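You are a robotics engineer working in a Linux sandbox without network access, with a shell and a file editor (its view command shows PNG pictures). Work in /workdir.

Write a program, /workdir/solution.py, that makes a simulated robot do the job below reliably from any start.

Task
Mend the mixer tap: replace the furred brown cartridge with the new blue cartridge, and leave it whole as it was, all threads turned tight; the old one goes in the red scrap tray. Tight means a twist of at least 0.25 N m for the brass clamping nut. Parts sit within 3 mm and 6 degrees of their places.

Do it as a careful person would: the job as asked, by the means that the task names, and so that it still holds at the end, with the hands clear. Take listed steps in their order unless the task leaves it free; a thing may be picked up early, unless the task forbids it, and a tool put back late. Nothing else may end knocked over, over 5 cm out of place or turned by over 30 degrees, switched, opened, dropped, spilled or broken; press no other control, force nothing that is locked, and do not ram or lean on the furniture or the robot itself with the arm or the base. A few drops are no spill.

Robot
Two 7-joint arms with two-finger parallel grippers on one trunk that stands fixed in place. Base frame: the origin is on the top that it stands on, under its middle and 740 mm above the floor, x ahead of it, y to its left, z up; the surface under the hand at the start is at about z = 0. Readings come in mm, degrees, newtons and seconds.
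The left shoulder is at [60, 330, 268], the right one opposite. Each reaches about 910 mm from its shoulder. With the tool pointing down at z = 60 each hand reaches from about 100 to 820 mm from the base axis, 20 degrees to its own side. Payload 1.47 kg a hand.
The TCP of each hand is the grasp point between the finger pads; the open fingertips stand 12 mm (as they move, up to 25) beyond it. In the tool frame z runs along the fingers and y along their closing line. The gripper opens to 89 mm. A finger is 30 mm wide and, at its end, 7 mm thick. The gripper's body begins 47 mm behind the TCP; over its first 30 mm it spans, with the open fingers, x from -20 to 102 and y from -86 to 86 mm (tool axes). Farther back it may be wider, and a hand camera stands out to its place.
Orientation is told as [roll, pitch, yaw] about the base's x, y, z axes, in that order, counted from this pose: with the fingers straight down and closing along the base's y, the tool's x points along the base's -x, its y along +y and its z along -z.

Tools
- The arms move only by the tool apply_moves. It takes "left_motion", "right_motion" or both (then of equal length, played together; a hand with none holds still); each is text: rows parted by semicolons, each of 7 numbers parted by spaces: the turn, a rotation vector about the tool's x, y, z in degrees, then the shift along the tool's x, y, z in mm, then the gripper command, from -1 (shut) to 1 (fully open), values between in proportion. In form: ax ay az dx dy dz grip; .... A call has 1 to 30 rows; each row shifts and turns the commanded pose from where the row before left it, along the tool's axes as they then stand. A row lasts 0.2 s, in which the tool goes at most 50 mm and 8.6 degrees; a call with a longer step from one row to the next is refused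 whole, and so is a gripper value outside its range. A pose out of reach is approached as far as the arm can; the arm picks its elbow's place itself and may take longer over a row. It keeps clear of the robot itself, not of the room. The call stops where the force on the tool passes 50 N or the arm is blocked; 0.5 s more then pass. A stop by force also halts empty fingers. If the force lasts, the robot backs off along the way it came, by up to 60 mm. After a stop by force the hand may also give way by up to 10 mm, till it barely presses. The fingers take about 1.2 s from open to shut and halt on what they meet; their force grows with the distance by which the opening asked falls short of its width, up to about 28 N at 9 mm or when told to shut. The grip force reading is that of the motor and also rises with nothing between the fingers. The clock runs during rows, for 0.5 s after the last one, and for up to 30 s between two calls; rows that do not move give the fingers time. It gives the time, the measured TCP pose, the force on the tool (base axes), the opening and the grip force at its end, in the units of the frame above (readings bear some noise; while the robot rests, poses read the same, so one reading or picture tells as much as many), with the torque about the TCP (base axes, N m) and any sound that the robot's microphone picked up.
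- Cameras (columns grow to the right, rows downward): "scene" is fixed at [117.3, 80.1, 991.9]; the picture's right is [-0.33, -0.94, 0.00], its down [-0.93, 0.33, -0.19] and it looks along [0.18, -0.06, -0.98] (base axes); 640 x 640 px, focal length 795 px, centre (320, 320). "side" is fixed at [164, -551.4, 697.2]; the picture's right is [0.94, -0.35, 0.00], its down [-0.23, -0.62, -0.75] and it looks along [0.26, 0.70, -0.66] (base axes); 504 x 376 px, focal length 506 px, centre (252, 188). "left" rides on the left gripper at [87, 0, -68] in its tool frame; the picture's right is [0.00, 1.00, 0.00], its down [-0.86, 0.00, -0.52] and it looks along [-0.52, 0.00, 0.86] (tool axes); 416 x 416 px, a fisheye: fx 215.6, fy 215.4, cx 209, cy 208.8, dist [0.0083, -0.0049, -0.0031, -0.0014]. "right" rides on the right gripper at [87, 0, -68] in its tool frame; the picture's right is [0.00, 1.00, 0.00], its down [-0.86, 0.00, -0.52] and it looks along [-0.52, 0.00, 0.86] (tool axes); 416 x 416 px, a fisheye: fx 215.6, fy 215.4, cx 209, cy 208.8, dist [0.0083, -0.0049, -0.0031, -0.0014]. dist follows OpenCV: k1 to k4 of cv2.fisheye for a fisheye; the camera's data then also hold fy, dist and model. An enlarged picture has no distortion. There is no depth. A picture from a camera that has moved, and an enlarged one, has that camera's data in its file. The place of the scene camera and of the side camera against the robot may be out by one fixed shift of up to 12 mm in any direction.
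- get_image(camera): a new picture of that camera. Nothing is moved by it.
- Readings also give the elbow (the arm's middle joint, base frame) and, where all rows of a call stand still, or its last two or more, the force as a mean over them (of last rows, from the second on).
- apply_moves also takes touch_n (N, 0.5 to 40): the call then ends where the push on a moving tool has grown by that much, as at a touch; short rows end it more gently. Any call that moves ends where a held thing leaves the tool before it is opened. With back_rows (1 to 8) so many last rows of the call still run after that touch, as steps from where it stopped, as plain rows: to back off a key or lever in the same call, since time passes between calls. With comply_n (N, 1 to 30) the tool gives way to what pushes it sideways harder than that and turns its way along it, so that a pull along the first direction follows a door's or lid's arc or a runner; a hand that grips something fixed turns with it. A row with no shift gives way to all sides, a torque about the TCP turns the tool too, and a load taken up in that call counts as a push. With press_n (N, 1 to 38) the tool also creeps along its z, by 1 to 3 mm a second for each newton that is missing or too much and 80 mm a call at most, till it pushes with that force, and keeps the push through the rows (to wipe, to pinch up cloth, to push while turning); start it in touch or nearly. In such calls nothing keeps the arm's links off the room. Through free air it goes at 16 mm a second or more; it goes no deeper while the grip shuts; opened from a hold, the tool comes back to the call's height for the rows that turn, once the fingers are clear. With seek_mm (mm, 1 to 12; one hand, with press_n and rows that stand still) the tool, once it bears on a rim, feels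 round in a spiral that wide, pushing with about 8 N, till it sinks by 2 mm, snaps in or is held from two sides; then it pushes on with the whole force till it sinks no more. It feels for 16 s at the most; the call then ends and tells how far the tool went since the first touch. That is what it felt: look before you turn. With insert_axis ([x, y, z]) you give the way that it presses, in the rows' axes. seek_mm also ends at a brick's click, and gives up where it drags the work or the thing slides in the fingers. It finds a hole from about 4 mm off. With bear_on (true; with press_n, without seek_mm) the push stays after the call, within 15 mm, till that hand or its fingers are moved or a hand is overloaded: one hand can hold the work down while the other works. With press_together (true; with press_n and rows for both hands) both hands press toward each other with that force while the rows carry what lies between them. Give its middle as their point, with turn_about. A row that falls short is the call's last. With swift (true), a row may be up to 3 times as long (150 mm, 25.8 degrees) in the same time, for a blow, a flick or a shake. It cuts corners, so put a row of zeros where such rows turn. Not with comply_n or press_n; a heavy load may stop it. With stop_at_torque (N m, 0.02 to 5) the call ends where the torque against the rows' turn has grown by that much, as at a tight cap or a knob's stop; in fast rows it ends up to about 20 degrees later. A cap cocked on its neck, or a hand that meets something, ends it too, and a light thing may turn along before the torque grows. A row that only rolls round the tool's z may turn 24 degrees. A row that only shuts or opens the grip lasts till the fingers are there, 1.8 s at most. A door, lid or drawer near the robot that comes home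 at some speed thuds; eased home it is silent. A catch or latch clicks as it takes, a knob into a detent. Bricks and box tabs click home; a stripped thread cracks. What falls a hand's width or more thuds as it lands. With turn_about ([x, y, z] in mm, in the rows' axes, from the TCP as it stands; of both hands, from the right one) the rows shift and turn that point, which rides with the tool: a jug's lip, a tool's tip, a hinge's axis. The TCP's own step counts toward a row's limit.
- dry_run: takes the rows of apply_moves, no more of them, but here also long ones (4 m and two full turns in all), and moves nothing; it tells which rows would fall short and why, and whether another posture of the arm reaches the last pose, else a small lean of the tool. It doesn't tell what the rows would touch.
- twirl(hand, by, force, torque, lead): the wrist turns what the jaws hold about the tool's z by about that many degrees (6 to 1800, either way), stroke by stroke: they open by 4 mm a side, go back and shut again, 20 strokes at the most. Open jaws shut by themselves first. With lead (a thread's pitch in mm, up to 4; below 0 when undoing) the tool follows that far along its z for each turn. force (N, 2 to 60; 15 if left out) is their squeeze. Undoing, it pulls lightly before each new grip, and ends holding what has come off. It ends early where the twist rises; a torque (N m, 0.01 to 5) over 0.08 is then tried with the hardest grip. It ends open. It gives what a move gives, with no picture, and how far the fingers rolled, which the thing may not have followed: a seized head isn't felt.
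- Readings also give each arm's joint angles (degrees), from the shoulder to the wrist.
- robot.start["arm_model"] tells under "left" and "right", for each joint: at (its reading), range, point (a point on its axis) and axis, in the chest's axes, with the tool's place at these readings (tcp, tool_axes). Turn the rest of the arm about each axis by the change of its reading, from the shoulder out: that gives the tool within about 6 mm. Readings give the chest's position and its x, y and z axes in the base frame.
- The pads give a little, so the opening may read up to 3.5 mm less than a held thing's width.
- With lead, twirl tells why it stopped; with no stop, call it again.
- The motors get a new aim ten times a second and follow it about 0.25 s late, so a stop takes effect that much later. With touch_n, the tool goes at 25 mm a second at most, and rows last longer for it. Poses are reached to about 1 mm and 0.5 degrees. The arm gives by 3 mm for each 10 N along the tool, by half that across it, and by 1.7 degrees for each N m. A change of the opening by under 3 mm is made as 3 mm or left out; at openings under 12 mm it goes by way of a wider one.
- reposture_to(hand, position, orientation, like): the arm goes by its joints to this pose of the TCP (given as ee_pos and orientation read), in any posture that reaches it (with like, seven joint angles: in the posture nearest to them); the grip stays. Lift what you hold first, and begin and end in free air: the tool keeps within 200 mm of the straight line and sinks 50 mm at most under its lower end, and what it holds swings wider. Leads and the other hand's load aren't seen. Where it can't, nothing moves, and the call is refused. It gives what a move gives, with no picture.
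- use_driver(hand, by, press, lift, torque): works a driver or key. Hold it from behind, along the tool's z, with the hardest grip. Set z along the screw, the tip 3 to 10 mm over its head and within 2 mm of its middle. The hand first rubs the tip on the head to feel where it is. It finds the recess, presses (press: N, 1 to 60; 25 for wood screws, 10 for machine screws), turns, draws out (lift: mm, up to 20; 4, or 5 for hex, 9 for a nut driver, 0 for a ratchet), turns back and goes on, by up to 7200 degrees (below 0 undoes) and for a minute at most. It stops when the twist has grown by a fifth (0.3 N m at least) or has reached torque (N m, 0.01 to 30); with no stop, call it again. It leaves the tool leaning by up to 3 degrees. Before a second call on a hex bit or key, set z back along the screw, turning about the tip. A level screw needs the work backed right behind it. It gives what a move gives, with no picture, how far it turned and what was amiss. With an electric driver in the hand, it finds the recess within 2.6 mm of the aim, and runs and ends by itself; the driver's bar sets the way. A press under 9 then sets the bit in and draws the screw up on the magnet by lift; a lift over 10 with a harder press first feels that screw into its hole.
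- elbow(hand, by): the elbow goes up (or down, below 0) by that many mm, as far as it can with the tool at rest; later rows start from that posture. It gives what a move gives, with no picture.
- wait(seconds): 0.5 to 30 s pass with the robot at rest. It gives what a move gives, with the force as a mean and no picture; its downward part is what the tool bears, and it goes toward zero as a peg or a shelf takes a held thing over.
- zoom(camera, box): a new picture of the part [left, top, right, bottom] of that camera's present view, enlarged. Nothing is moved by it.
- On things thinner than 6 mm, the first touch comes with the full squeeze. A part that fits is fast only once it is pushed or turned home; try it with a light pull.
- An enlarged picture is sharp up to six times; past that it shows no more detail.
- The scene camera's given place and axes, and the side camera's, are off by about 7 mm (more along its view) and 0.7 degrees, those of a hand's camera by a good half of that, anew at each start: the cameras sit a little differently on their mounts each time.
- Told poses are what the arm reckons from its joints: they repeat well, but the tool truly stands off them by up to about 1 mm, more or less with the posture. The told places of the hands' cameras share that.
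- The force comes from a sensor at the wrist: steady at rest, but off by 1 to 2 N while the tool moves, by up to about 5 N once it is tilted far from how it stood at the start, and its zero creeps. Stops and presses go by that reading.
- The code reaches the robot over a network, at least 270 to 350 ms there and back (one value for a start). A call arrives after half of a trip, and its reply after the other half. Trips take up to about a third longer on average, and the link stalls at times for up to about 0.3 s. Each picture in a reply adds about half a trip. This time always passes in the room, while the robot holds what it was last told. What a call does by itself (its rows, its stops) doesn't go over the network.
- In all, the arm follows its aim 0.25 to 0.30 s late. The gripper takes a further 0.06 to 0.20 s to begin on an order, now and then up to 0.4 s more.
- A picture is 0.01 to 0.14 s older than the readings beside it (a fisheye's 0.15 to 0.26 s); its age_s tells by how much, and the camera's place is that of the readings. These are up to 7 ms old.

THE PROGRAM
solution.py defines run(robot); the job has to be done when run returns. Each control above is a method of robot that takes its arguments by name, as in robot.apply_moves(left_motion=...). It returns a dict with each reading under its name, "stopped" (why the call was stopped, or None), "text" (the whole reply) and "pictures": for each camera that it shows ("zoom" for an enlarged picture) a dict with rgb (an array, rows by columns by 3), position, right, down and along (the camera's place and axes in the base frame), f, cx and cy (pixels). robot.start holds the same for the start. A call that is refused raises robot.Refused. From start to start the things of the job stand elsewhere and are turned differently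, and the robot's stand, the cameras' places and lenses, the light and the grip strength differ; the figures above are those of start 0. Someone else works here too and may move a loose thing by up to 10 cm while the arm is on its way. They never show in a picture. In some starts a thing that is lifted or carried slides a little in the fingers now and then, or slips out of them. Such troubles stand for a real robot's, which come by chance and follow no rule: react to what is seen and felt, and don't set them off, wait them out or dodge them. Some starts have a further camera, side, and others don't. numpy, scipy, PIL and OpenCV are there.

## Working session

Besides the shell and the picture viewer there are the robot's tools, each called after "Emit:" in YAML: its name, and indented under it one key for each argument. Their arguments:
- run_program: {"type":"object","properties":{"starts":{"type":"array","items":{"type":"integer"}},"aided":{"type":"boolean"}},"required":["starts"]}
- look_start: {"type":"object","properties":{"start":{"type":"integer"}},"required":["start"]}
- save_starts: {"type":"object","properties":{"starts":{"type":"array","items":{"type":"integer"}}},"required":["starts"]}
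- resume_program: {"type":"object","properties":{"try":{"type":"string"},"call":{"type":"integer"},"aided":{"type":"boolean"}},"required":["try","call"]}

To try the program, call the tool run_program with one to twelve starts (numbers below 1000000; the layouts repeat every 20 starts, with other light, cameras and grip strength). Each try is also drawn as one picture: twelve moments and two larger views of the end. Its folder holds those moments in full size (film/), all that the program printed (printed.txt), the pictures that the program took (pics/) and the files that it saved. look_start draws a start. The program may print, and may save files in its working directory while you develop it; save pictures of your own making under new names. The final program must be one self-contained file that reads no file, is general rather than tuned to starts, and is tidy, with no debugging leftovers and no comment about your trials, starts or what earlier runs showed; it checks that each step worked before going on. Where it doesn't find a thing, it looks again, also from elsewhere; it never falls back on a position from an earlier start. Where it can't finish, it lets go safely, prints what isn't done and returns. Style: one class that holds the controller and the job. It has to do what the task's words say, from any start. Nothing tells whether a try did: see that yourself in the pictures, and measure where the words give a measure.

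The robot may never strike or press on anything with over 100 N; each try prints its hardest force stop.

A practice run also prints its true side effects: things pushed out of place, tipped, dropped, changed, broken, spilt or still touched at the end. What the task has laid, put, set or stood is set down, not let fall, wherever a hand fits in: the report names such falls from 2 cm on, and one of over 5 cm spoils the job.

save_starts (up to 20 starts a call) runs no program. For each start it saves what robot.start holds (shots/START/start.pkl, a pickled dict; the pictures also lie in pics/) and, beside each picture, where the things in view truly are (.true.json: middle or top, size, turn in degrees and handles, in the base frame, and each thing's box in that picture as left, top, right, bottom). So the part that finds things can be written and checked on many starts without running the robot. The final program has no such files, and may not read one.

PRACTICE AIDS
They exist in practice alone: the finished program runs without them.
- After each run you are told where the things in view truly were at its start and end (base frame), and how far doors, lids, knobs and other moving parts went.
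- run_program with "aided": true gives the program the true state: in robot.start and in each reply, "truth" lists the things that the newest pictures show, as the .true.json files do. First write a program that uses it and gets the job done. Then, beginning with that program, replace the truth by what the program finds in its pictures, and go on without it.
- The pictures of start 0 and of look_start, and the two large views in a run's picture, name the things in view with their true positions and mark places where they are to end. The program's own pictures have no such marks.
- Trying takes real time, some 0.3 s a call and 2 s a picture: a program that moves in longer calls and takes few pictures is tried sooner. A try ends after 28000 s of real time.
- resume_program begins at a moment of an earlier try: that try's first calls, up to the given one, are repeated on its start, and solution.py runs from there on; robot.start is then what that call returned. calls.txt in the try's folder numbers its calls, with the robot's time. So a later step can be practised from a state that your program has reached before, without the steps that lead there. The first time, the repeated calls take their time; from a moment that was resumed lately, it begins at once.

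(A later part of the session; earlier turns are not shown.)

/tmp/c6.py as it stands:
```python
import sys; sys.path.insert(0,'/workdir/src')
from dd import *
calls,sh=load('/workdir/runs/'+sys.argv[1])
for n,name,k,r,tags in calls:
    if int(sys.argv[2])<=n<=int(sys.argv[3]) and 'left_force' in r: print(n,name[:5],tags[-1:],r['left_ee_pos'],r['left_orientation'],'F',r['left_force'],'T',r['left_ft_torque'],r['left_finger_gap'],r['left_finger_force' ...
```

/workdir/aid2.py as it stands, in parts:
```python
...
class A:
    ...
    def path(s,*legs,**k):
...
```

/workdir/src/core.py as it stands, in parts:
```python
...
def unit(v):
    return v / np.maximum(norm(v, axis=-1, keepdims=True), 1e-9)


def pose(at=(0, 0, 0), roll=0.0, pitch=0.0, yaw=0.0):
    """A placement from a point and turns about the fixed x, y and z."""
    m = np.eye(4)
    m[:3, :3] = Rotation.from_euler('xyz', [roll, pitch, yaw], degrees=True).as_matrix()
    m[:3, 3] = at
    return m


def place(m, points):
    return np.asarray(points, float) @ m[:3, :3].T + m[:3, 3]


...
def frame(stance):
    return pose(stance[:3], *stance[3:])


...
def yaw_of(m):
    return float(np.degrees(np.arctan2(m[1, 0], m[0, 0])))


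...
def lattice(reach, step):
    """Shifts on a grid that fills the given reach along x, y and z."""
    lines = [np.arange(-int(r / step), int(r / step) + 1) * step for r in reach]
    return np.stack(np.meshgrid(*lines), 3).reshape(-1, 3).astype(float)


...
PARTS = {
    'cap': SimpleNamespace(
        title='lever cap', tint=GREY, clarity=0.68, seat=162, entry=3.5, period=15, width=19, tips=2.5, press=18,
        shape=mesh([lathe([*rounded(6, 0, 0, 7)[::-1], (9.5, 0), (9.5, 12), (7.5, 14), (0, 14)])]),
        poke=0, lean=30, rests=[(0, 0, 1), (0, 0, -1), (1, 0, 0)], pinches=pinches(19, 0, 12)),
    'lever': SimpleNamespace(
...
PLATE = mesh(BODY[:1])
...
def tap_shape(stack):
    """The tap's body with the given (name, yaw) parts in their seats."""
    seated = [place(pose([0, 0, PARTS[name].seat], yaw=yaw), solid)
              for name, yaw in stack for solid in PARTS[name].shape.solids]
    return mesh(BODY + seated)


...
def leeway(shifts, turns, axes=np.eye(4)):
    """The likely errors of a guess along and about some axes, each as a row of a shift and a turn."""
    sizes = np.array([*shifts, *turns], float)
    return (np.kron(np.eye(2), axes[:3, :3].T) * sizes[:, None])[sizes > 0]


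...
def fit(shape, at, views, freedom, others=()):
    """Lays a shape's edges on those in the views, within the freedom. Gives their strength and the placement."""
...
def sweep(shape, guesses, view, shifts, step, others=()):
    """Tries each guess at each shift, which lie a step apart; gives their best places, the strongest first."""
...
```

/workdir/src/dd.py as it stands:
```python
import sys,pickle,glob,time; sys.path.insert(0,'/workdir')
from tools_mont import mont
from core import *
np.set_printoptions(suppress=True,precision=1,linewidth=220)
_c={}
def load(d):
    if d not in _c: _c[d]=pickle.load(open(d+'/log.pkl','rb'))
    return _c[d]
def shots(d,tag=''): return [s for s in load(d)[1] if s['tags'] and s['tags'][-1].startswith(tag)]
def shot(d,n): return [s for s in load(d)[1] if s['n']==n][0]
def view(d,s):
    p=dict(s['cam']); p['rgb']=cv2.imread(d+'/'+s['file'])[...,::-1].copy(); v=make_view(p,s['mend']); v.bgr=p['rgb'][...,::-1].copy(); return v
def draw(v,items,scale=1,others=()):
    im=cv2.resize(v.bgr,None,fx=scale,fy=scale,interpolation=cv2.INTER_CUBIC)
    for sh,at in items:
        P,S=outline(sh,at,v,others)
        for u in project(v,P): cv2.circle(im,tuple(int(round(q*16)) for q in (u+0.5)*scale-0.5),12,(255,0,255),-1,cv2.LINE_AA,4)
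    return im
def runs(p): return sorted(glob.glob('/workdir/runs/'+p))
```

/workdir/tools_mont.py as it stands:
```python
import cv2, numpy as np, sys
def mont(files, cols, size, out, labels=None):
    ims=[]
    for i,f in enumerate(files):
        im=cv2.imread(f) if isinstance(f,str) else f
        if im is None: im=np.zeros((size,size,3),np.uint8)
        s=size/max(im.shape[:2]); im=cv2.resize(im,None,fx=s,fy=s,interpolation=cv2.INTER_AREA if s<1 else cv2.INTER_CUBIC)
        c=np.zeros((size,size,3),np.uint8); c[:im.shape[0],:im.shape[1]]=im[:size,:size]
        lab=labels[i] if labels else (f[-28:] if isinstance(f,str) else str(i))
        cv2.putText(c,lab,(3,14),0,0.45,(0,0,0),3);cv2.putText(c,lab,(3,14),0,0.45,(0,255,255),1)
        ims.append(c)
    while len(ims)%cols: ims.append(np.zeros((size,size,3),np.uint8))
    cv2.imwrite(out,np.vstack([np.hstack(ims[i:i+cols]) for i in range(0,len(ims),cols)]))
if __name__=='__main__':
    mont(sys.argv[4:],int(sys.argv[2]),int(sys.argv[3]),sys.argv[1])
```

Emit:
run_program:
  starts: [103]
  aided: true

```text
start 103: the program ran to its end; ended at 1813 s after 1029 calls; force stops 0; side effects: none; picture: runs/029_start103/film.png
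truly, at the start (base frame, mm): new blue cartridge middle [245.0, -106.0, 49.0], turned 60.0 degrees; yellow limit ring middle [255.0, 85.0, 129.0], turned -90.0 degrees; chrome dome cover middle [255.0, 85.0, 102.0], turned -90.0 degrees; chrome tap lever middle [226.0, 85.0, 152.0], turned -90.0 degrees; black lever cap middle [255.0, 85.0, 169.0], turned -90.0 degrees; red scrap tray top [121.0, -68.0, 11.0], turned 75.0 degrees; tap leaflet middle [549.0, 64.0, 133.0], turned -92.0 degrees; tap body middle [231.0, 85.0, 52.0], turned -90.0 degrees; tap service board middle [290.0, 85.0, 5.0], turned -90.0 degrees; red scrap tray middle [119.0, -68.0, 22.0], turned 75.0 degrees; orange towel middle [292.0, -369.0, 23.0], its own corners [[268.0, -413.0, 3.0], [401.0, -485.0, 11.0], [405.0, -419.0, 25.0], [155.0, -358.0, 3.0]], 26% lying open; teal work t-shirt middle [311.0, 544.0, 46.0], its own corners (two of the hem, then the upper outer ends) [[354.0, 642.0, 2.0], [335.0, 610.0, 1.0], [271.0, 641.0, 31.0], [285.0, 640.0, 4.0]], the middle of its top edge [289.0, 485.0, 79.0], 12% lying open
truly, at the end (base frame, mm): new blue cartridge middle [254.0, 89.0, 113.0], turned -58.0 degrees; yellow limit ring middle [367.0, 187.0, 16.0], turned -90.0 degrees; brass clamping nut middle [229.0, -75.0, 25.0], turned -166.0 degrees; chrome dome cover middle [373.0, 99.0, 30.0], turned -61.0 degrees; chrome tap lever middle [369.0, -11.0, 26.0], turned -90.0 degrees; black lever cap middle [301.0, -46.0, 17.0], turned -90.0 degrees; furred brown cartridge middle [106.0, -69.0, 49.0], turned -83.0 degrees; red scrap tray top [116.0, -69.0, 10.0], turned 77.0 degrees; red scrap tray middle [115.0, -69.0, 21.0], turned 77.0 degrees; tap body middle [235.0, 78.0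, 52.0], turned -59.0 degrees; tap service board middle [291.0, 84.0, 5.0], turned -90.0 degrees; orange towel middle [292.0, -369.0, 23.0], its own corners [[268.0, -413.0, 3.0], [401.0, -485.0, 11.0], [405.0, -419.0, 25.0], [155.0, -358.0, 3.0]], 26% lying open; tap leaflet middle [549.0, 64.0, 133.0], turned -92.0 degrees
Trying again: the clamping nut would not go on.
Trying again: the clamping nut would not go on.
Trying again: the clamping nut would not go on.
Trying again: the clamping nut would not go on.
Trying again: the clamping nut would not go on.
Trying again: the clamping nut would not go on.
Trying again: the clamping nut would not go on.
Trying again: the clamping nut slipped out of the fingers.
Stopped: it went wrong too often. Not done: fit the clamping nut; fit the dome cover; fit the limit ring; fit the lever; fit the lever cap; check the tray.
```

```bash
cd /workdir; grep -v '^ *[0-9]* *\. ' runs/029_start103/log.txt | cut -c1-190 | head -150
```

```text
   1    get_ready  t 2.5
   5    spot_tap  w 0.62 [258.4  84.1   0. ] yaw -179.5 | true [231.0, 85.0, 52.0] -90.0 (2.7s)
  20    calibrate  [ 0.2  4.7 -4.4] [256.2  85.5   0.9] yaw -179.5 | true [231.0, 85.0, 52.0] -90.0 (1.1s)
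  26    survey  ('tray', array([127.6, -71.4,  10. ]), [119.0, -68.0, 22.0]) (0.3s)
  26    search new t 41.4
  35      examine new spot [ 246. -100.] w 0.65 at [ 246.8 -105.1   49. ] tilt 0 | ERR [1.8 0.9 0. ] yaw -1 truetilt 0 age 0 (2.4s)
  35    take_off cap t 54.8
  38        measure_tap  w 0.42 [253.6  86.    0.9] yaw -178.8 | true [231.0, 85.0, 52.0] -90.0 (0.3s)
  40      find_on_tap cap w 0.57 rel [ -1.2   1.2 161.7] at [255.2  85.3 169.5] tilt 5 | ERR [0.2 0.3 0.5] yaw 0 truetilt 0 age 0 (0.8s)
  41      choose_grip cap plain True width 19 stance [256.5  86.4 190.6  -3.1   3.5   1.3] (0.0s)
  45      set_down cap t 75.8
  46        landing cap [304.  -46.   38.2   0.   -0.    1.2] (0.0s)
  50        measure_grasp cap True w 0.71 rel [  3.5   0.2 -31.8] tilt 3.4 yaw 180 at [307.5 -45.6 108.5] tilt 3 | ERR [ 3.5  0.4 -2.5] yaw 0 truetilt 4 age 0 (0.2s)
  51        landing cap [302.  -45.2  41.9  -1.9   2.8   1.3] (0.0s)
  56    take_off lever t 92.8
  59        measure_tap  w 0.44 [253.3  86.4   0.9] yaw -179.1 | true [231.0, 85.0, 52.0] -90.0 (0.2s)
  61      find_on_tap lever w 0.55 rel [ -2.    0.6 135.7] at [227.3  85.4 151.8] tilt 0 | ERR [ 1.3  0.4 -0.2] yaw 1 truetilt 0 age 0 (1.9s)
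  62      choose_grip lever plain True width 41.5 stance [255.1  85.9 164.9   0.   -0.4   1. ] (0.0s)
  66      set_down lever t 113.1
  67        landing lever [401.9  -9.5  38.4   0.   -0.    1. ] (0.0s)
  71        measure_grasp lever True w 0.67 rel [  4.1   0.4 -31.9] tilt 1.2 yaw -180 at [378.4 -10.1 118.6] tilt 1 | ERR [ 5.4  0.9 -3.4] yaw 1 truetilt 0 age 0 (0.6s)
  72        landing lever [396.   -9.9  42.8   0.   -5.    0.9] (0.0s)
  77    take_off ring t 132.4
  80        measure_tap  w 0.45 [253.5  86.2   0.9] yaw -178.8 | true [231.0, 85.0, 52.0] -90.0 (0.3s)
  82      find_on_tap ring w 0.57 rel [ -1.9   0.6 121.5] at [255.5  85.9 128.3] tilt 3 | ERR [ 0.5  0.9 -0.7] yaw 0 truetilt 0 age 0 (1.0s)
  83      choose_grip ring plain True width 36 stance [255.8  86.9 149.2  -2.7   0.9   1.2] (0.0s)
  87      set_down ring t 152.0
  88        landing ring [370.  188.   36.9   0.   -0.    1.1] (0.0s)
  92        measure_grasp ring True w 0.64 rel [  4.5   0.2 -29.9] tilt 1.9 yaw 180 at [374.  188.5 107.7] tilt 2 | ERR [ 4.   1.5 -3.3] yaw 0 truetilt 3 age 0 (0.3s)
  93        landing ring [365.6 188.7  39.9  -1.9   0.3   1.2] (0.0s)
  98    take_off dome t 169.3
 101        measure_tap  w 0.46 [253.6  85.9   0.9] yaw -178.8 | true [231.0, 85.0, 52.0] -90.0 (0.2s)
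 103      find_on_tap dome w 0.46 rel [-1.4  1.8 80.4] at [255.4  85.5 101.7] tilt 4 | ERR [ 0.4  0.5 -0.3] yaw 0 truetilt 0 age 0 (0.9s)
 104      choose_grip dome plain True width 55 stance [255.7  86.7 119.5  -3.8   1.2   1.1] (0.0s)
 108      set_down dome t 188.8
 109        landing dome [376.  104.   48.4   0.   -0.   30. ] (0.0s)
 113        measure_grasp dome True w 0.48 rel [  3.7   1.3 -40.8] tilt 2.5 yaw 180 at [379.3 106.8 123.6] tilt 2 | ERR [ 4.3  2.8 -2.4] yaw 0 truetilt 3 age 0 (0.3s)
 114        landing dome [372.6 102.6  50.8  -2.5   0.1  30. ] (0.0s)
 119    take_off nut t 206.3
 122        measure_tap  w 0.46 [256.1  85.9   0.9] yaw -178.8 | true [231.0, 85.0, 52.0] -90.0 (0.2s)
 122      find_on_tap nut w 0.60 rel [-0.2  0.2 83. ] at [256.5  85.6  98.5] tilt 1 | ERR [ 1.5  0.6 -1.5] yaw 1 truetilt 0 age 0 (0.5s)
 124        measure_tap  w 0.43 [256.3  85.9   0.9] yaw -178.8 | true [231.0, 85.0, 52.0] -90.0 (0.2s)
 124      find_on_tap nut w 0.60 rel [-0.4  0.2 82.5] at [256.8  85.7  98. ] tilt 1 | ERR [ 1.8  0.7 -2. ] yaw 1 truetilt 0 age 0 (0.6s)
 125      choose_grip nut plain True width 42.5 stance [257.   85.7 113.7  -0.1   0.7   0.7] (0.0s)
 128      unscrew nut t 218.4
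 133        twist  0.01 yaw 5.1 (0.0s)
 138        twist  0.01 yaw 5.2 (0.0s)
 143        twist  0.01 yaw 5.1 (0.0s)
 148        twist  0.01 yaw 5.0 (0.0s)
 153        twist  0.00 yaw 5.1 (0.0s)
 158        twist  0.00 yaw 5.2 (0.0s)
 161      set_down nut t 309.0
 162        landing nut [364.  -94.   40.3   0.   -0.  242.1] (0.0s)
 166        measure_grasp nut True w 0.64 rel [  1.9  -0.6 -36.2] tilt 0.8 yaw 180 at [362.4 -95.5 113.5] tilt 1 | ERR [-0.6 -1.5 -2.5] yaw 0 truetilt 0 age 0 (0.4s)
 167        landing nut [365.4 -92.1  46.2   0.5  -0.7 242.1] (0.0s)
 172    scrap old t 327.0
 175        measure_tap  w 0.46 [255.4  86.2   0.9] yaw -178.8 | true [232.0, 85.0, 52.0] -90.0 (0.2s)
 175      find_on_tap old w 0.75 rel [-1.2  0.3 71.7] at [255.2  85.9 111.7] tilt 1 | ERR [ 1.2  0.9 -1.3] yaw 1 truetilt 0 age 0 (0.5s)
 176      choose_grip old plain True width 21 stance [257.1  86.  140.3  -0.1   0.5   0.9] (0.0s)
 185      find_tray old (array([122.6, -66.9,  10. ]), 75, [119.0, -68.0, 22.0], 75.0) (0.1s)
 185      set_down old t 351.4
 186        landing old [124.3 -66.5  81.7   0.   -0.   15. ] (0.0s)
 188        measure_grasp old True w 0.71 rel [  2.4   0.2 -69. ] tilt 0.3 yaw -180 at [123.6 -66.6 146.9] tilt 0 | ERR [ 3.6  1.4 -3.1] yaw 1 truetilt 1 age 0 (0.4s)
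 189        landing old [122.2 -67.6  83.    0.3   0.2  14.9] (0.0s)
 199      find_tray  (array([121.2, -65.6,  10. ]), 75, [119.0, -68.0, 22.0], 75.0) (0.1s)
 205      examine old spot [122.3 -66.9] w 0.66 at [117.1 -65.8  50.5] tilt 6 | ERR [2.1 2.2 1.5] yaw -86 truetilt 7 age 0 (2.6s)
 205    put_on new t 378.6
 211      examine new spot [ 246.8 -105.1] w 0.74 at [ 246.1 -105.1   49. ] tilt 0 | ERR [0.1 0.9 0. ] yaw 0 truetilt 0 age 0 (2.8s)
 212      choose_grip new plain True width 21 stance [ 244.7 -104.2   77.7    0.     0.   150.3] (0.0s)
 217      enter new t 400.7
 220        measure_grasp new True w 0.73 rel [  1.6   0.3 -69.7] tilt 0.1 yaw -179 at [255.6  86.6 171. ] tilt 0 | ERR [ 3.6  0.6 -2. ] yaw 0 truetilt 0 age 0 (0.4s)
 221        measure_tap new w 0.44 [254.2  86.1   0.9] yaw -178.8 | true [232.0, 85.0, 52.0] -90.0 (0.2s)
 247        measure_grasp new True w 0.74 rel [  0.5   0.5 -70.3] tilt 1.5 yaw -179 at [252.2  86.4 173.3] tilt 2 | ERR [ 3.2  0.4 -2.7] yaw 1 truetilt 1 age 0 (0.3s)
 248        measure_tap new w 0.45 [255.5  85.8   0.9] yaw 179.1 | true [232.0, 85.0, 52.0] -90.0 (0.2s)
 259          measure_tap  w 0.44 [255.6  85.6   0.9] yaw 178.9 | true [232.0, 85.0, 52.0] -90.0 (0.2s)
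 259        find_on_tap new w 0.83 rel [-0.6  0.2 71.5] at [254.8  85.5 111.4] tilt 0 | ERR [ 1.8  0.5 -1.6] yaw 1 truetilt 0 age 0 (0.4s)
 259      misfit new -2.5 true [74.0, 153.0] (0.4s)
 259    put_on nut t 463.8
 266      examine nut spot [364.1 -95.1] w 0.50 at [365.6 -93.1  24.6] tilt 0 | ERR [ 1.6 -0.1 -0.4] yaw 1 truetilt 0 age 0 (2.5s)
 267      choose_grip nut plain True width 42.5 stance [365.6 -93.1  40.3   0.    0.  242.8] (0.0s)
 272      enter nut t 492.6
 275        measure_grasp nut True w 0.64 rel [  2.6   0.3 -33.3] tilt 0.8 yaw 180 at [255.1  83.1 203.1] tilt 1 | ERR [ 0.1 -2.9 -2.9] yaw 0 truetilt 0 age 0 (0.3s)
 276        measure_tap nut w 0.44 [255.9  86.1   0.9] yaw 179.6 | true [232.0, 85.0, 52.0] -90.0 (0.3s)
 302        measure_grasp nut True w 0.64 rel [  2.9   0.3 -33.2] tilt 0.6 yaw 180 at [255.9  85.8 206.8] tilt 0 | ERR [-0.1 -2.2 -2.2] yaw -0 truetilt 1 age 0 (0.3s)
 303        measure_tap nut w 0.45 [255.9  86.1   0.9] yaw 179.6 | true [232.0, 85.0, 52.0] -90.0 (0.3s)
 329        measure_grasp nut True w 0.64 rel [  2.8  -0.  -33.1] tilt 0.6 yaw 180 at [256.1  86.  207.3] tilt 0 | ERR [ 0.1 -2.  -2.7] yaw 0 truetilt 0 age 0 (0.4s)
 330        measure_tap nut w 0.45 [255.9  86.    0.9] yaw 179.6 | true [232.0, 85.0, 52.0] -90.0 (0.3s)
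 353      !! enter nut LookupError('the clamping nut would not go on')
 353    !! put_on nut LookupError('the clamping nut would not go on')
 353    set_down nut t 619.0
 354      landing nut [236.7 -80.9  43.1   0.2  -0.6 256.1] (0.0s)
 358      measure_grasp nut True w 0.66 rel [  2.2  -0.2 -32.8] tilt 0.7 yaw 180 at [235.7 -83.1 120.7] tilt 0 | ERR [ 0.7 -2.1 -2.3] yaw 0 truetilt 0 age 0 (0.4s)
 359      landing nut [236.6 -81.6  42.8   0.3  -0.6 256.1] (0.0s)
 364    get_ready  t 637.0
 366    put_on nut t 646.4
 374      examine nut spot [236.4 -82.8] w 0.52 at [237.1 -81.1  24.6] tilt 0 | ERR [ 1.1 -0.1 -0.4] yaw 1 truetilt 0 age 0 (3.0s)
 375      choose_grip nut plain True width 42.5 stance [237.1 -81.1  40.3   0.    0.   16.8] (0.0s)
 380      enter nut t 678.6
 383        measure_grasp nut True w 0.64 rel [  1.9  -0.2 -38.1] tilt 0.5 yaw 120 at [255.6  83.7 200.1] tilt 0 | ERR [-0.4 -2.3 -2.9] yaw 0 truetilt 0 age 0 (0.5s)
 384        measure_tap nut w 0.41 [255.6  86.    0.9] yaw -178.3 | true [232.0, 85.0, 52.0] -90.0 (0.3s)
 410        measure_grasp nut True w 0.65 rel [  2.3   0.2 -38.1] tilt 0.5 yaw 120 at [255.9  86.5 207.9] tilt 0 | ERR [-0.1 -2.5 -3.1] yaw 0 truetilt 0 age 0 (0.4s)
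 411        measure_tap nut w 0.39 [256.1  86.    0.9] yaw -178.2 | true [232.0, 85.0, 52.0] -90.0 (0.3s)
 437        measure_grasp nut True w 0.64 rel [  2.   -0.2 -38.1] tilt 0.4 yaw 120 at [255.7  86.2 207.5] tilt 0 | ERR [-0.3 -2.8 -2.5] yaw 0 truetilt 1 age 0 (0.5s)
 438        measure_tap nut w 0.40 [256.   85.9   0.9] yaw 179.5 | true [232.0, 85.0, 52.0] -90.0 (0.3s)
 461      !! enter nut LookupError('the clamping nut would not go on')
 461    !! put_on nut LookupError('the clamping nut would not go on')
 461    set_down nut t 809.6
 462      landing nut [236.6 -81.9  48.1   0.2  -0.3 255.9] (0.0s)
 466      measure_grasp nut True w 0.65 rel [  1.6   0.  -37.8] tilt 0.5 yaw 120 at [236.1 -83.2 119.6] tilt 0 | ERR [ 0.1 -2.2 -2.4] yaw -0 truetilt 1 age 0 (0.4s)
 467      landing nut [236.2 -82.1  47.8   0.3  -0.4 255.9] (0.0s)
 471    get_ready  t 826.7
 473    put_on nut t 835.5
 480      examine nut spot [235.2 -84.9] w 0.51 at [236.4 -83.5  24.6] tilt 0 | ERR [ 1.4 -0.5 -0.4] yaw 1 truetilt 0 age 0 (2.7s)
 481      choose_grip nut plain True width 42.5 stance [236.4 -83.5  40.3   0.    0.  197.1] (0.0s)
 486      enter nut t 863.1
 489        measure_grasp nut True w 0.64 rel [  3.6   0.3 -32.8] tilt 0.6 yaw 180 at [255.   82.4 204.3] tilt 0 | ERR [ 0.  -2.6 -2.7] yaw -0 truetilt 0 age 0 (0.3s)
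 490        measure_tap nut w 0.41 [256.1  85.6   0.9] yaw 179.5 | true [232.0, 85.0, 52.0] -90.0 (0.3s)
 516        measure_grasp nut True w 0.64 rel [  3.1   0.1 -32.7] tilt 0.4 yaw 180 at [256.1  86.  207.6] tilt 0 | ERR [ 0.1 -2.  -2.4] yaw -0 truetilt 1 age 0 (0.4s)
 517        measure_tap nut w 0.43 [256.1  86.    0.9] yaw 179.5 | true [232.0, 85.0, 52.0] -90.0 (0.4s)
 543        measure_grasp nut True w 0.64 rel [  2.9   0.3 -33.7] tilt 0.5 yaw 180 at [255.9  85.6 207. ] tilt 0 | ERR [-0.1 -2.4 -3. ] yaw 0 truetilt 0 age 0 (0.4s)
 544        measure_tap nut w 0.40 [256.3  85.9   0.9] yaw 179.6 | true [232.0, 85.0, 52.0] -90.0 (0.3s)
 567      !! enter nut LookupError('the clamping nut would not go on')
 567    !! put_on nut LookupError('the clamping nut would not go on')
 567    set_down nut t 989.3
 568      landing nut [236.4 -80.8  43.6   0.1  -0.5 256. ] (0.0s)
 572      measure_grasp nut True w 0.64 rel [  2.9  -0.1 -32.8] tilt 0.5 yaw 180 at [235.5 -83.5 120.5] tilt 0 | ERR [ 0.5 -2.5 -2.5] yaw -0 truetilt 1 age 0 (0.4s)
 573      landing nut [236.8 -80.9  42.8   0.1  -0.5 256. ] (0.0s)
 578    get_ready  t 1007.1
 580    put_on nut t 1016.3
 588      examine nut spot [235.9 -84.2] w 0.57 at [236.5 -81.5  24.6] tilt 0 | ERR [ 0.5  0.5 -0.4] yaw 0 truetilt 0 age 0 (2.8s)
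 589      choose_grip nut plain True width 42.5 stance [236.5 -81.5  40.3   0.    0.  256.1] (0.0s)
 594      enter nut t 1045.3
 597        measure_grasp nut True w 0.63 rel [  3.6   0.2 -32.6] tilt 0.7 yaw 180 at [255.2  81.8 204.6] tilt 1 | ERR [ 0.2 -2.2 -2.4] yaw 0 truetilt 0 age 0 (0.4s)
 598        measure_tap nut w 0.41 [256.3  85.8   0.9] yaw 179.6 | true [232.0, 85.0, 52.0] -90.0 (0.3s)
 624        measure_grasp nut True w 0.63 rel [  3.7  -0.1 -32.7] tilt 0.6 yaw 180 at [256.4  86.1 207.6] tilt 0 | ERR [ 0.4 -2.9 -2.4] yaw -0 truetilt 1 age 0 (0.4s)
 625        measure_tap nut w 0.42 [256.4  85.6   0.9] yaw 179.5 | true [232.0, 85.0, 52.0] -90.0 (0.3s)
 651        measure_grasp nut True w 0.63 rel [  3.7  -0.1 -32.6] tilt 0.7 yaw 180 at [257.1  85.2 207.9] tilt 0 | ERR [ 0.1 -2.8 -2.1] yaw 0 truetilt 1 age 0 (0.4s)
 652        measure_tap nut w 0.43 [256.6  85.7   0.9] yaw 179.6 | true [232.0, 85.0, 52.0] -90.0 (0.3s)
 674      !! enter nut LookupError('the clamping nut would not go on')
 674    !! put_on nut LookupError('the clamping nut would not go on')
 676    get_ready  t 1173.2
 678    put_on nut t 1181.6
 680        measure_tap  w 0.43 [256.9  85.7   0.9] yaw -178.9 | true [232.0, 85.0, 52.0] -90.0 (0.2s)
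 680      find_on_tap nut w 0.60 rel [-0.6  0.4 86.4] at [257.7  85.3 101.8] tilt 1 | ERR [ 1.7  0.3 -3.2] yaw 1 truetilt 0 age 0 (0.6s)
 681      choose_grip nut plain True width 42.5 stance [258.   85.3 117.5   0.3   0.8  17.8] (0.0s)
 684      unscrew nut t 1191.7
 689        twist  0.01 yaw 5.7 (0.0s)
 694        twist  0.01 yaw 5.2 (0.0s)
 699        twist  0.01 yaw 4.8 (0.0s)
 702      enter nut t 1242.2
```

```bash
cd /workdir; cat /tmp/cal3.py; ls runs/029_start103 | head -24; ls -d runs/*/log.pkl | wc -l; ls -d runs/02[3-9]*/log.pkl | tr '\n' ' '
```

```text
import sys
sys.path.insert(0,'/workdir/src')
from dd import *
np.set_printoptions(suppress=True,precision=2,linewidth=200)
from multiprocessing import Pool
def one(a):
    d,(x0,x1,y,z0,z1)=a
    plate=mesh([block((x0,x1),(-y,y),(z0,z1))])
    ss=shots(d,'calibrate')[:10]
    sights=[];W=[]
    for i,s in enumerate(ss):
        v=view(d,s); k=i%2
        shape,foot=[(PARTS['cap'].shape,162),(plate,0)][k]
        others=[(tap_shape(tuple(s['stack'].items())),s['tap'])]
        g=sweep(shape,[s['tap']@pose([0,0,foot])],v,lattice((22,22,0),1.2),1.2,others)[0]
        w,at=fit(shape,g,[v],leeway((2,2,3),(0,0,1)),others)
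        if k: W.append(w)
        sights.append((k,v.at@inv(s['mend']),place(inv(v.at)@at,[0,0,shape.hull[:,2].max()])))
    tops=np.array([(0,0,176.),(0,0,z1)])
    def misses(x):
        mend, feet = frame(x[:6]), x[6:].reshape(2, 3)
        errors = np.array([place(inv(told @ mend), feet[k] + tops[k]) - seen for k, told, seen in sights])
        rays = unit(np.array([seen for *_, seen in sights]))
        errors -= 0.7 * rays * np.sum(errors * rays, 1, keepdims=True)
        return np.r_[errors.ravel() / 0.2, x[:3] / 6, x[3:6] / 0.6, x[8] / 0.5, (feet[1] - feet[0]) / 5]
    c=place(sights[0][1],sights[0][2])*[1,1,0]
    r=least_squares(misses,np.r_[np.zeros(6),c,c],loss='cauchy',f_scale=3)
    return np.r_[r.x[9:]-r.x[6:9],np.mean(W),np.sum(np.abs(r.fun[:30])>5),np.sqrt(np.mean(np.minimum(r.fun[:30]**2,25))),r.x[8]]
if __name__=='__main__':
    with Pool(2) as p:
        for m in [(-59.6,59.6,64.6,10,22),(-59.5,59.5,64.5,10,23),(-59.6,59.6,64.8,10,22),(-59.7,59.7,64.7,10,22)]:
            R=np.array(p.map(one,[(d,m) for d in runs('022_*')]))
            print(m,np.median(R,0)[:3],R.std(0)[:3],R.mean(0)[3:],R[:,4])
0005_spot_tap.png
0007_calibrate.png
0008_calibrate.png
0010_calibrate.png
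0011_calibrate.png
0013_calibrate.png
0014_calibrate.png
0016_calibrate.png
0017_calibrate.png
0019_calibrate.png
0020_calibrate.png
0022_survey.png
0024_survey.png
0026_survey.png
0028_search-new.png
0032_search-new_examine-new.png
0035_search-new_examine-new.png
0038_find_on_tap-cap_measure_tap.png
0040_take_off-cap_find_on_tap-cap.png
0050_set_down-cap_measure_grasp-cap.png
0059_find_on_tap-lever_measure_tap.png
0061_take_off-lever_find_on_tap-lever.png
0071_set_down-lever_measure_grasp-lever.png
0080_find_on_tap-ring_measure_tap.png
75
runs/023_start20/log.pkl runs/023_start21/log.pkl runs/023_start22/log.pkl runs/023_start23/log.pkl runs/023_start24/log.pkl runs/023_start29/log.pkl runs/023_start38/log.pkl runs/023_start39/log.pkl runs/023_start46/log.pkl runs/023_start47/log.pkl runs/023_start50/log.pkl runs/023_start51/log.pkl runs/024_start20/log.pkl runs/025_start46/log.pkl runs/026_start22/log.pkl runs/026_start29/log.pkl runs/026_start47/log.pkl runs/027_start22/log.pkl runs/027_start29/log.pkl runs/027_start47/log.pkl runs/029_start103/log.pkl 
```

```bash
cd /workdir; cat > /tmp/cal4.py <<'E'
import sys
sys.path.insert(0,'/workdir/src')
from dd import *
np.set_printoptions(suppress=True,precision=2,linewidth=200)
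d='/workdir/runs/'+sys.argv[1]
ss=shots(d,'calibrate')[:10]
sights=[];ims=[]
for i,s in enumerate(ss):
    v=view(d,s); k=i%2
    shape,foot=[(PARTS['cap'].shape,162),(PLATE,0)][k]
    others=[(tap_shape(tuple(s['stack'].items())),s['tap'])]
    g=sweep(shape,[s['tap']@pose([0,0,foot])],v,lattice((22,22,0),1.2),1.2,others)[0]
    w,at=fit(shape,g,[v],leeway((2,2,3),(0,0,1)),others)
    print(i,k,round(w,2),at[:3,3],round(yaw_of(at),1))
    ims.append(draw(v,[(shape,at)],1,others))
    sights.append((k,v.at@inv(s['mend']),place(inv(v.at)@at,[0,0,shape.hull[:,2].max()])))
tops=np.array([(0,0,176.),(0,0,22)])
def misses(x):
    mend, feet = frame(x[:6]), x[6:].reshape(2, 3)
    errors = np.array([place(inv(told @ mend), feet[k] + tops[k]) - seen for k, told, seen in sights])
    rays = unit(np.array([seen for *_, seen in sights]))
    errors -= 0.7 * rays * np.sum(errors * rays, 1, keepdims=True)
    return np.r_[errors.ravel() / 0.2, x[:3] / 6, x[3:6] / 0.6, x[8] / 0.5, (feet[1] - feet[0]) / 0.4]
c=ss[0]['tap'][:3,3]
for loss in ('cauchy','linear'):
    r=least_squares(misses,np.r_[np.zeros(6),c,c],loss=loss,f_scale=3)
    print(loss,r.x,r.cost); print(r.fun[:30].reshape(-1,3).T, r.fun[30:])
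print(ims[0].shape)
ims=[cv2.resize(i,(400,400),interpolation=cv2.INTER_AREA) for i in ims]
cv2.imwrite('/workdir/v/cal.png',np.vstack([np.hstack(ims[0::2]),np.hstack(ims[1::2])]))
E
python /tmp/cal4.py 029_start103
```

```text
0 0 0.37 [257.71  84.97 155.32] -179.2
1 1 0.91 [259.02  83.88  -2.81] -179.8
2 0 0.37 [257.33  84.48 160.36] -179.5
3 1 0.79 [255.32  89.03  -7.84] -179.8
4 0 0.38 [255.9   86.19 158.33] -179.2
5 1 0.72 [254.14  84.79  -3.46] -179.8
6 0 0.44 [254.51  85.54 158.99] -179.3
7 1 0.47 [251.51  82.88  -3.7 ] -179.7
8 0 0.32 [256.37  85.56 159.2 ] -179.5
9 1 0.66 [254.07  87.59  -5.94] 179.4
cauchy [  0.19   4.65  -4.37   0.89   0.21  -0.55 256.15  85.46   0.88 255.85  84.68   0.92] 52.55843283803126
[[-1.64  1.36  0.66 -1.58 -0.3   0.76  0.08 -0.21  1.18 -0.4 ]
 [ 1.69 -4.9  -0.87 -0.77  0.11  3.84 -1.41 -1.21  1.13  2.85]
 [-4.69  0.17  4.03 -6.87  0.46  1.96  1.29 -0.74  2.16 -2.72]] [ 0.03  0.78 -0.73  1.48  0.35 -0.92  1.76 -0.76 -1.96  0.1 ]
linear [  0.37   4.74  -4.84   0.9    0.14  -0.51 256.21  85.45   1.01 256.12  84.74   0.82] 84.35953002734732
[[-1.66  2.18  0.44 -2.44 -0.12  1.49  0.17  0.06  1.21 -1.05]
 [ 1.9  -3.57 -0.99 -0.65 -0.1   2.7  -1.23 -1.89  1.13  3.27]
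 [-4.11  1.5   4.56 -5.95  0.98  2.45  1.84 -0.35  2.65 -1.82]] [ 0.06  0.79 -0.81  1.5   0.23 -0.85  2.02 -0.22 -1.79 -0.47]
(416, 416, 3)
```

View /workdir/v/cal.png

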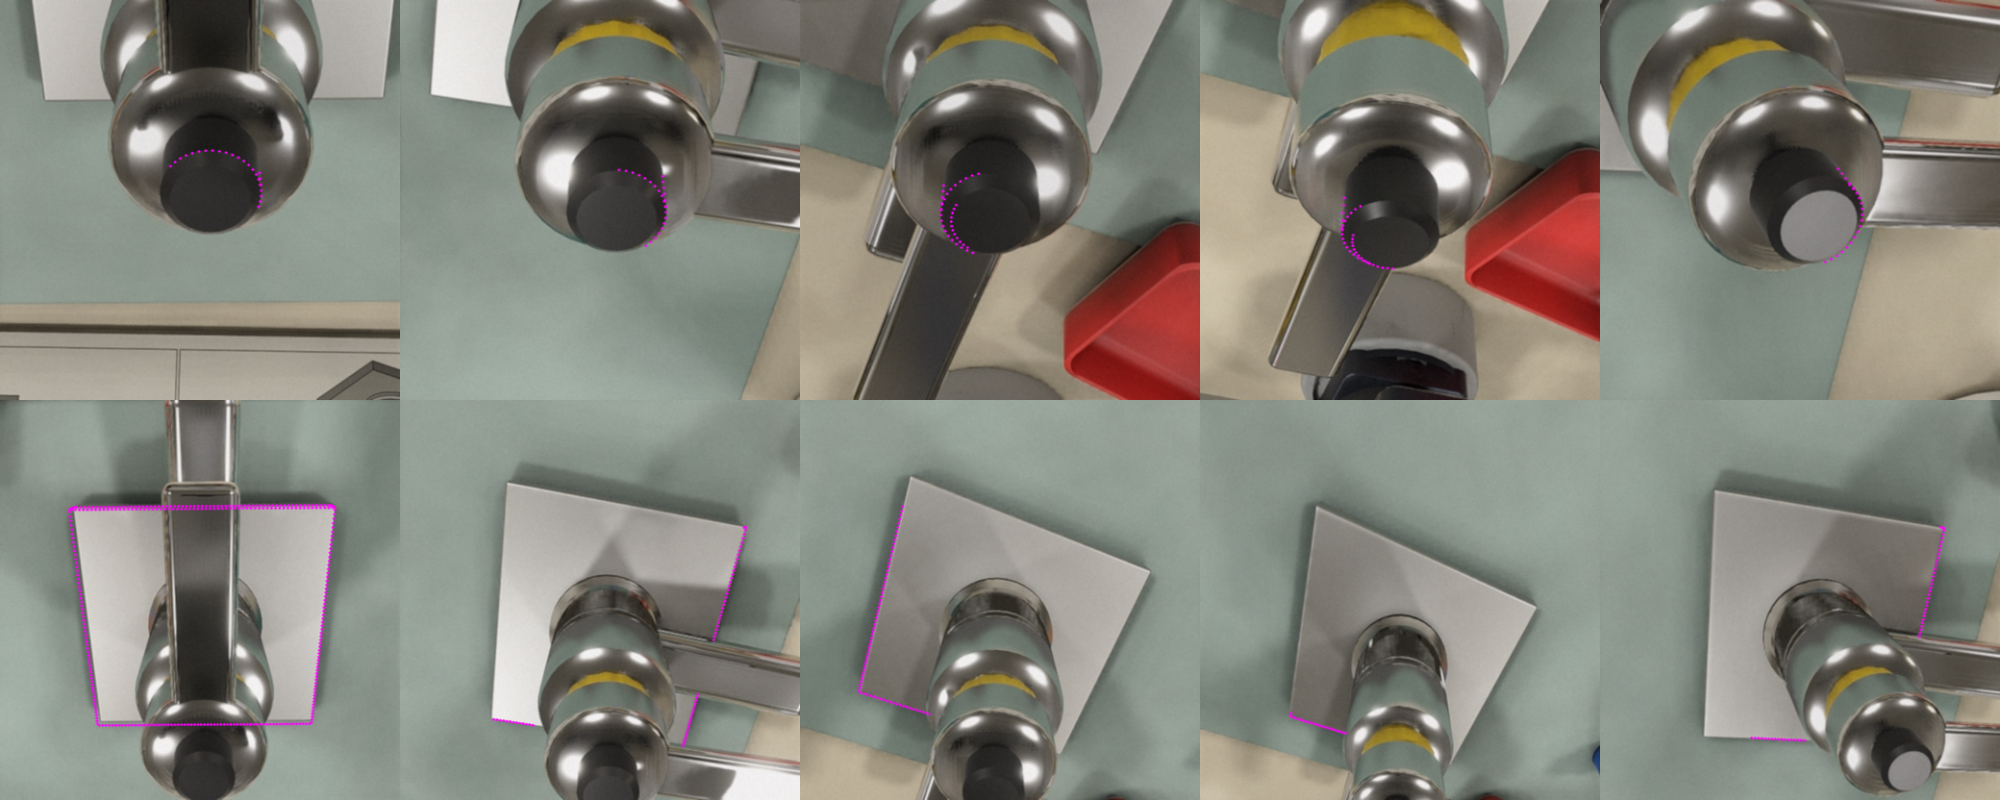

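```bash
cd /workdir; python /tmp/c6.py 029_start103 276 301 | cut -c1-200; grep -v '^ *[0-9]* *\. ' runs/029_start103/log.txt | cut -c1-190 | sed -n 150,230p
```

```text
277 apply ['enter-nut'] [256.4, 89.3, 200.8] [0.3, -0.7, -104.0] F [0.0, 0.3, -0.7] T [-0.02, 0.0, 0.0] 42.5 27.6  []
278 apply ['enter-nut'] [255.9, 88.9, 190.9] [0.3, -0.7, -104.0] F [-0.5, 0.2, -0.9] T [0.0, -0.07, 0.0] 42.5 27.4  []
279 apply ['enter-nut'] [256.4, 88.1, 142.7] [0.3, -0.7, -104.0] F [-0.3, -0.1, 0.2] T [0.07, -0.03, 0.0] 42.5 27.5 , as far along as the tool got []
280 apply ['enter-nut'] [256.5, 87.6, 142.6] [0.4, -0.9, -104.1] F [-0.7, 0.4, 5.3] T [0.06, 0.05, 0.0] 42.5 27.5  []
281 apply ['enter-nut'] [255.8, 89.0, 142.7] [0.4, -0.7, -104.0] F [0.2, -0.5, -0.1] T [0.04, 0.0, 0.01] 42.5 27.5  []
282 apply ['enter-nut'] [256.1, 88.6, 142.6] [0.3, -0.7, -104.0] F [-0.2, 0.2, 0.5] T [0.0, -0.02, 0.01] 42.5 27.9 , as far along as the tool got []
283 apply ['enter-nut'] [255.9, 88.1, 142.4] [0.5, -0.9, -104.0] F [-0.1, 0.7, 5.7] T [-0.02, 0.07, 0.0] 42.5 27.8  []
284 apply ['enter-nut'] [255.5, 87.8, 142.5] [0.5, -1.0, -104.0] F [0.7, 0.7, 2.4] T [0.01, 0.0, 0.01] 42.5 27.7  []
285 apply ['enter-nut'] [255.8, 88.0, 142.5] [0.6, -1.1, -104.1] F [0.0, -0.1, 0.6] T [0.05, 0.0, 0.0] 42.5 27.2 , as far along as the tool got []
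286 apply ['enter-nut'] [255.8, 86.9, 142.6] [0.5, -0.9, -104.1] F [-2.0, 2.2, 8.7] T [-0.01, 0.11, -0.03] 42.5 27.3  []
287 apply ['enter-nut'] [255.4, 87.5, 142.7] [0.6, -1.0, -104.1] F [0.5, 0.0, 2.3] T [0.02, -0.03, 0.01] 42.5 27.3  []
288 apply ['enter-nut'] [255.3, 87.3, 142.7] [0.5, -0.9, -104.1] F [-0.7, 0.3, 0.7] T [0.0, -0.09, 0.0] 42.5 28.2 , as far along as the tool got []
289 apply ['enter-nut'] [256.0, 86.6, 142.6] [0.2, -1.1, -104.1] F [-0.9, 1.3, 7.5] T [-0.04, 0.0, 0.0] 42.5 28.0  []
290 apply ['enter-nut'] [255.4, 86.3, 142.9] [0.3, -0.7, -104.1] F [0.3, 0.9, 2.6] T [0.02, -0.05, 0.02] 42.5 27.3  []
291 apply ['enter-nut'] [255.5, 86.0, 143.0] [0.3, -0.6, -104.1] F [-0.1, 0.3, 1.0] T [0.03, -0.06, 0.01] 42.5 27.3 , as far along as the tool got []
292 apply ['enter-nut'] [255.8, 86.0, 142.8] [0.4, -0.8, -104.1] F [-0.5, 0.8, 6.0] T [-0.06, -0.07, 0.0] 42.5 27.6  []
293 apply ['enter-nut'] [255.7, 86.1, 142.8] [0.4, -0.8, -104.1] F [-0.4, 0.1, 0.5] T [0.03, -0.07, 0.0] 42.5 27.9  []
294 apply ['enter-nut'] [256.0, 85.9, 142.7] [0.4, -0.8, -104.1] F [-0.4, 0.0, 0.3] T [0.04, -0.01, 0.0] 42.5 28.0 , as far along as the tool got []
295 apply ['enter-nut'] [256.3, 85.2, 142.7] [0.6, -1.0, -104.1] F [-0.8, 0.8, 5.7] T [-0.04, -0.05, 0.0] 42.5 27.4  []
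296 apply ['enter-nut'] [256.0, 85.6, 142.7] [0.4, -0.8, -104.1] F [0.0, 0.3, 0.4] T [-0.01, 0.04, 0.0] 42.5 27.6  []
297 apply ['enter-nut'] [256.2, 85.0, 142.8] [0.4, -0.8, -104.1] F [-0.5, 0.1, 0.3] T [0.02, -0.04, 0.0] 42.5 27.9 , as far along as the tool got []
298 apply ['enter-nut'] [256.5, 84.1, 142.7] [0.4, -1.0, -104.1] F [-0.4, 0.9, 5.4] T [-0.06, -0.08, 0.0] 42.5 27.2  []
299 apply ['enter-nut'] [256.6, 85.4, 142.7] [0.4, -1.0, -104.1] F [-0.1, 0.1, 0.6] T [0.01, -0.02, 0.0] 42.5 27.3  []
300 apply ['enter-nut'] [256.2, 85.0, 180.2] [0.4, -0.6, -104.1] F [-0.2, -0.2, -0.8] T [0.05, -0.02, 0.0] 42.5 27.4  []
301 apply ['enter-nut'] [256.3, 89.0, 225.4] [0.3, -0.6, -104.1] F [-0.2, -0.2, -1.1] T [0.06, -0.02, 0.0] 42.5 27.0  []
 702      enter nut t 1242.2
 705        measure_grasp nut True w 0.65 rel [  1.    0.2 -34.5] tilt 1.2 yaw 180 at [257.   84.4 203. ] tilt 1 | ERR [-0.  -2.6 -3. ] yaw 0 truetilt 0 age 0 (0.4s)
 706        measure_tap nut w 0.44 [255.   91.4   0.9] yaw -149.1 | true [234.0, 78.0, 52.0] -59.0 (0.7s)
 732        measure_grasp nut True w 0.64 rel [  1.1   0.1 -34.9] tilt 1.3 yaw 180 at [254.4  90.7 207. ] tilt 0 | ERR [ 1.4 -2.3 -3. ] yaw 0 truetilt 1 age 0 (0.4s)
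 733        measure_tap nut w 0.42 [255.   91.4   0.9] yaw -149.9 | true [234.0, 78.0, 52.0] -59.0 (0.3s)
 759        measure_grasp nut True w 0.64 rel [  1.6   0.3 -34.7] tilt 1.2 yaw 180 at [254.9  91.5 207.3] tilt 0 | ERR [ 1.9 -2.5 -2.7] yaw 1 truetilt 1 age 0 (0.3s)
 760        measure_tap nut w 0.43 [255.3  91.4   0.9] yaw -150.1 | true [235.0, 78.0, 52.0] -59.0 (0.3s)
 783      !! enter nut LookupError('the clamping nut would not go on')
 783    !! put_on nut LookupError('the clamping nut would not go on')
 783    set_down nut t 1367.4
 784      landing nut [234.7 -82.1  44.7   0.7  -1.  286.4] (0.0s)
 788      measure_grasp nut True w 0.70 rel [  1.   -0.  -34.5] tilt 1.2 yaw 180 at [235.2 -83.1 118.6] tilt 0 | ERR [ 2.2 -2.1 -2.4] yaw 0 truetilt 1 age 0 (0.4s)
 789      landing nut [235.3 -82.5  44.5   0.5  -1.1 286.4] (0.0s)
 794    get_ready  t 1385.5
 796    put_on nut t 1395.3
 804      examine nut spot [237.  -83.3] w 0.51 at [236.9 -80.9  24.5] tilt 0 | ERR [ 1.9  0.1 -0.5] yaw 2 truetilt 0 age 0 (2.5s)
 805      choose_grip nut plain True width 42.5 stance [236.9 -80.9  40.3   0.    0.  287.6] (0.0s)
 810      enter nut t 1425.5
 813        measure_grasp nut True w 0.64 rel [  2.6   0.2 -32.7] tilt 0.7 yaw 180 at [257.1  89.2 205.2] tilt 1 | ERR [ 2.1 -2.8 -2.8] yaw 1 truetilt 0 age 0 (0.3s)
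 814        measure_tap nut w 0.41 [255.6  91.4   0.9] yaw -150.2 | true [235.0, 78.0, 52.0] -59.0 (0.3s)
 840        measure_grasp nut True w 0.64 rel [  2.3   0.3 -33.6] tilt 0.7 yaw -180 at [255.   91.6 206.2] tilt 0 | ERR [ 2.  -2.4 -2.8] yaw 0 truetilt 0 age 0 (0.3s)
 841        measure_tap nut w 0.41 [255.3  91.7   0.9] yaw -150.1 | true [235.0, 78.0, 52.0] -59.0 (0.2s)
 867        measure_grasp nut True w 0.64 rel [  1.9   0.1 -33.8] tilt 0.8 yaw 180 at [255.   92.8 207.3] tilt 0 | ERR [ 2.  -2.2 -2.7] yaw 0 truetilt 0 age 0 (0.3s)
 868        measure_tap nut w 0.39 [255.4  91.7   0.9] yaw -150.1 | true [235.0, 78.0, 52.0] -59.0 (0.2s)
 891      !! enter nut LookupError('the clamping nut would not go on')
 891    !! put_on nut LookupError('the clamping nut would not go on')
 891    set_down nut t 1553.5
 892      landing nut [235.2 -81.8  43.7   0.   -0.8 286.4] (0.0s)
 896      measure_grasp nut True w 0.69 rel [  1.5   0.2 -33.3] tilt 0.9 yaw -180 at [236.2 -83.2 119.6] tilt 0 | ERR [ 2.2 -2.2 -2.4] yaw 0 truetilt 1 age 0 (0.4s)
 897      landing nut [235.2 -82.1  43.2   0.   -0.9 286.4] (0.0s)
 901    get_ready  t 1571.4
 903    put_on nut t 1582.0
 911      examine nut spot [235.6 -83.9] w 0.49 at [235.6 -82.4  24.6] tilt 0 | ERR [ 1.6 -0.4 -0.4] yaw 1 truetilt 0 age 0 (2.7s)
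 912      choose_grip nut plain True width 42.5 stance [235.6 -82.4  40.3   0.    0.  -12.5] (0.0s)
 917      enter nut t 1615.6
 921        measure_grasp nut True w 0.65 rel [  1.7   0.3 -34.3] tilt 0.4 yaw 180 at [256.3  89.7 204.6] tilt 0 | ERR [ 1.3 -2.3 -2.4] yaw 0 truetilt 0 age 0 (0.3s)
 922        measure_tap nut w 0.40 [255.6  91.4   0.9] yaw -150.4 | true [235.0, 78.0, 52.0] -59.0 (0.3s)
 948        measure_grasp nut True w 0.65 rel [  1.6  -0.  -34.3] tilt 0.5 yaw 180 at [255.4  91.4 208.1] tilt 0 | ERR [ 1.4 -2.6 -2.9] yaw 0 truetilt 1 age 0 (0.3s)
 949        measure_tap nut w 0.39 [255.3  91.4   0.9] yaw -150.3 | true [235.0, 78.0, 52.0] -59.0 (0.3s)
 975        measure_grasp nut True w 0.65 rel [  1.8   0.4 -34.1] tilt 0.5 yaw 180 at [255.7  91.1 207.2] tilt 0 | ERR [ 1.7 -2.9 -2.8] yaw -0 truetilt 1 age 0 (0.4s)
 976        measure_tap nut w 0.42 [255.3  91.4   0.9] yaw -150.3 | true [235.0, 78.0, 52.0] -59.0 (0.3s)
 999      !! enter nut LookupError('the clamping nut would not go on')
 999    !! put_on nut LookupError('the clamping nut would not go on')
 999    set_down nut t 1748.8
1000      landing nut [235.  -82.2  44.1   0.1  -0.4 286.2] (0.0s)
1004      measure_grasp nut True w 0.68 rel [  1.7   0.3 -33.6] tilt 0.4 yaw -180 at [235.8 -83.  119.4] tilt 0 | ERR [ 1.8 -2.  -2.6] yaw 0 truetilt 1 age 0 (0.4s)
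1005      landing nut [235.1 -82.3  43.6   0.1  -0.4 286.3] (0.0s)
1009    get_ready  t 1766.0
1011    put_on nut t 1775.4
1019      examine nut spot [235.4 -84. ] w 0.51 at [234.9 -81.5  24.6] tilt 0 | ERR [ 1.9 -0.5 -0.4] yaw 1 truetilt 0 age 0 (2.4s)
1020      choose_grip nut plain True width 42.5 stance [234.9 -81.5  40.3   0.    0.  287.4] (0.0s)
1025      enter nut t 1805.8
1028      !! enter nut LookupError('the clamping nut slipped out of the fingers')
1028    !! put_on nut LookupError('the clamping nut slipped out of the fingers')
1029  END t 1812.7 cpu 63
```

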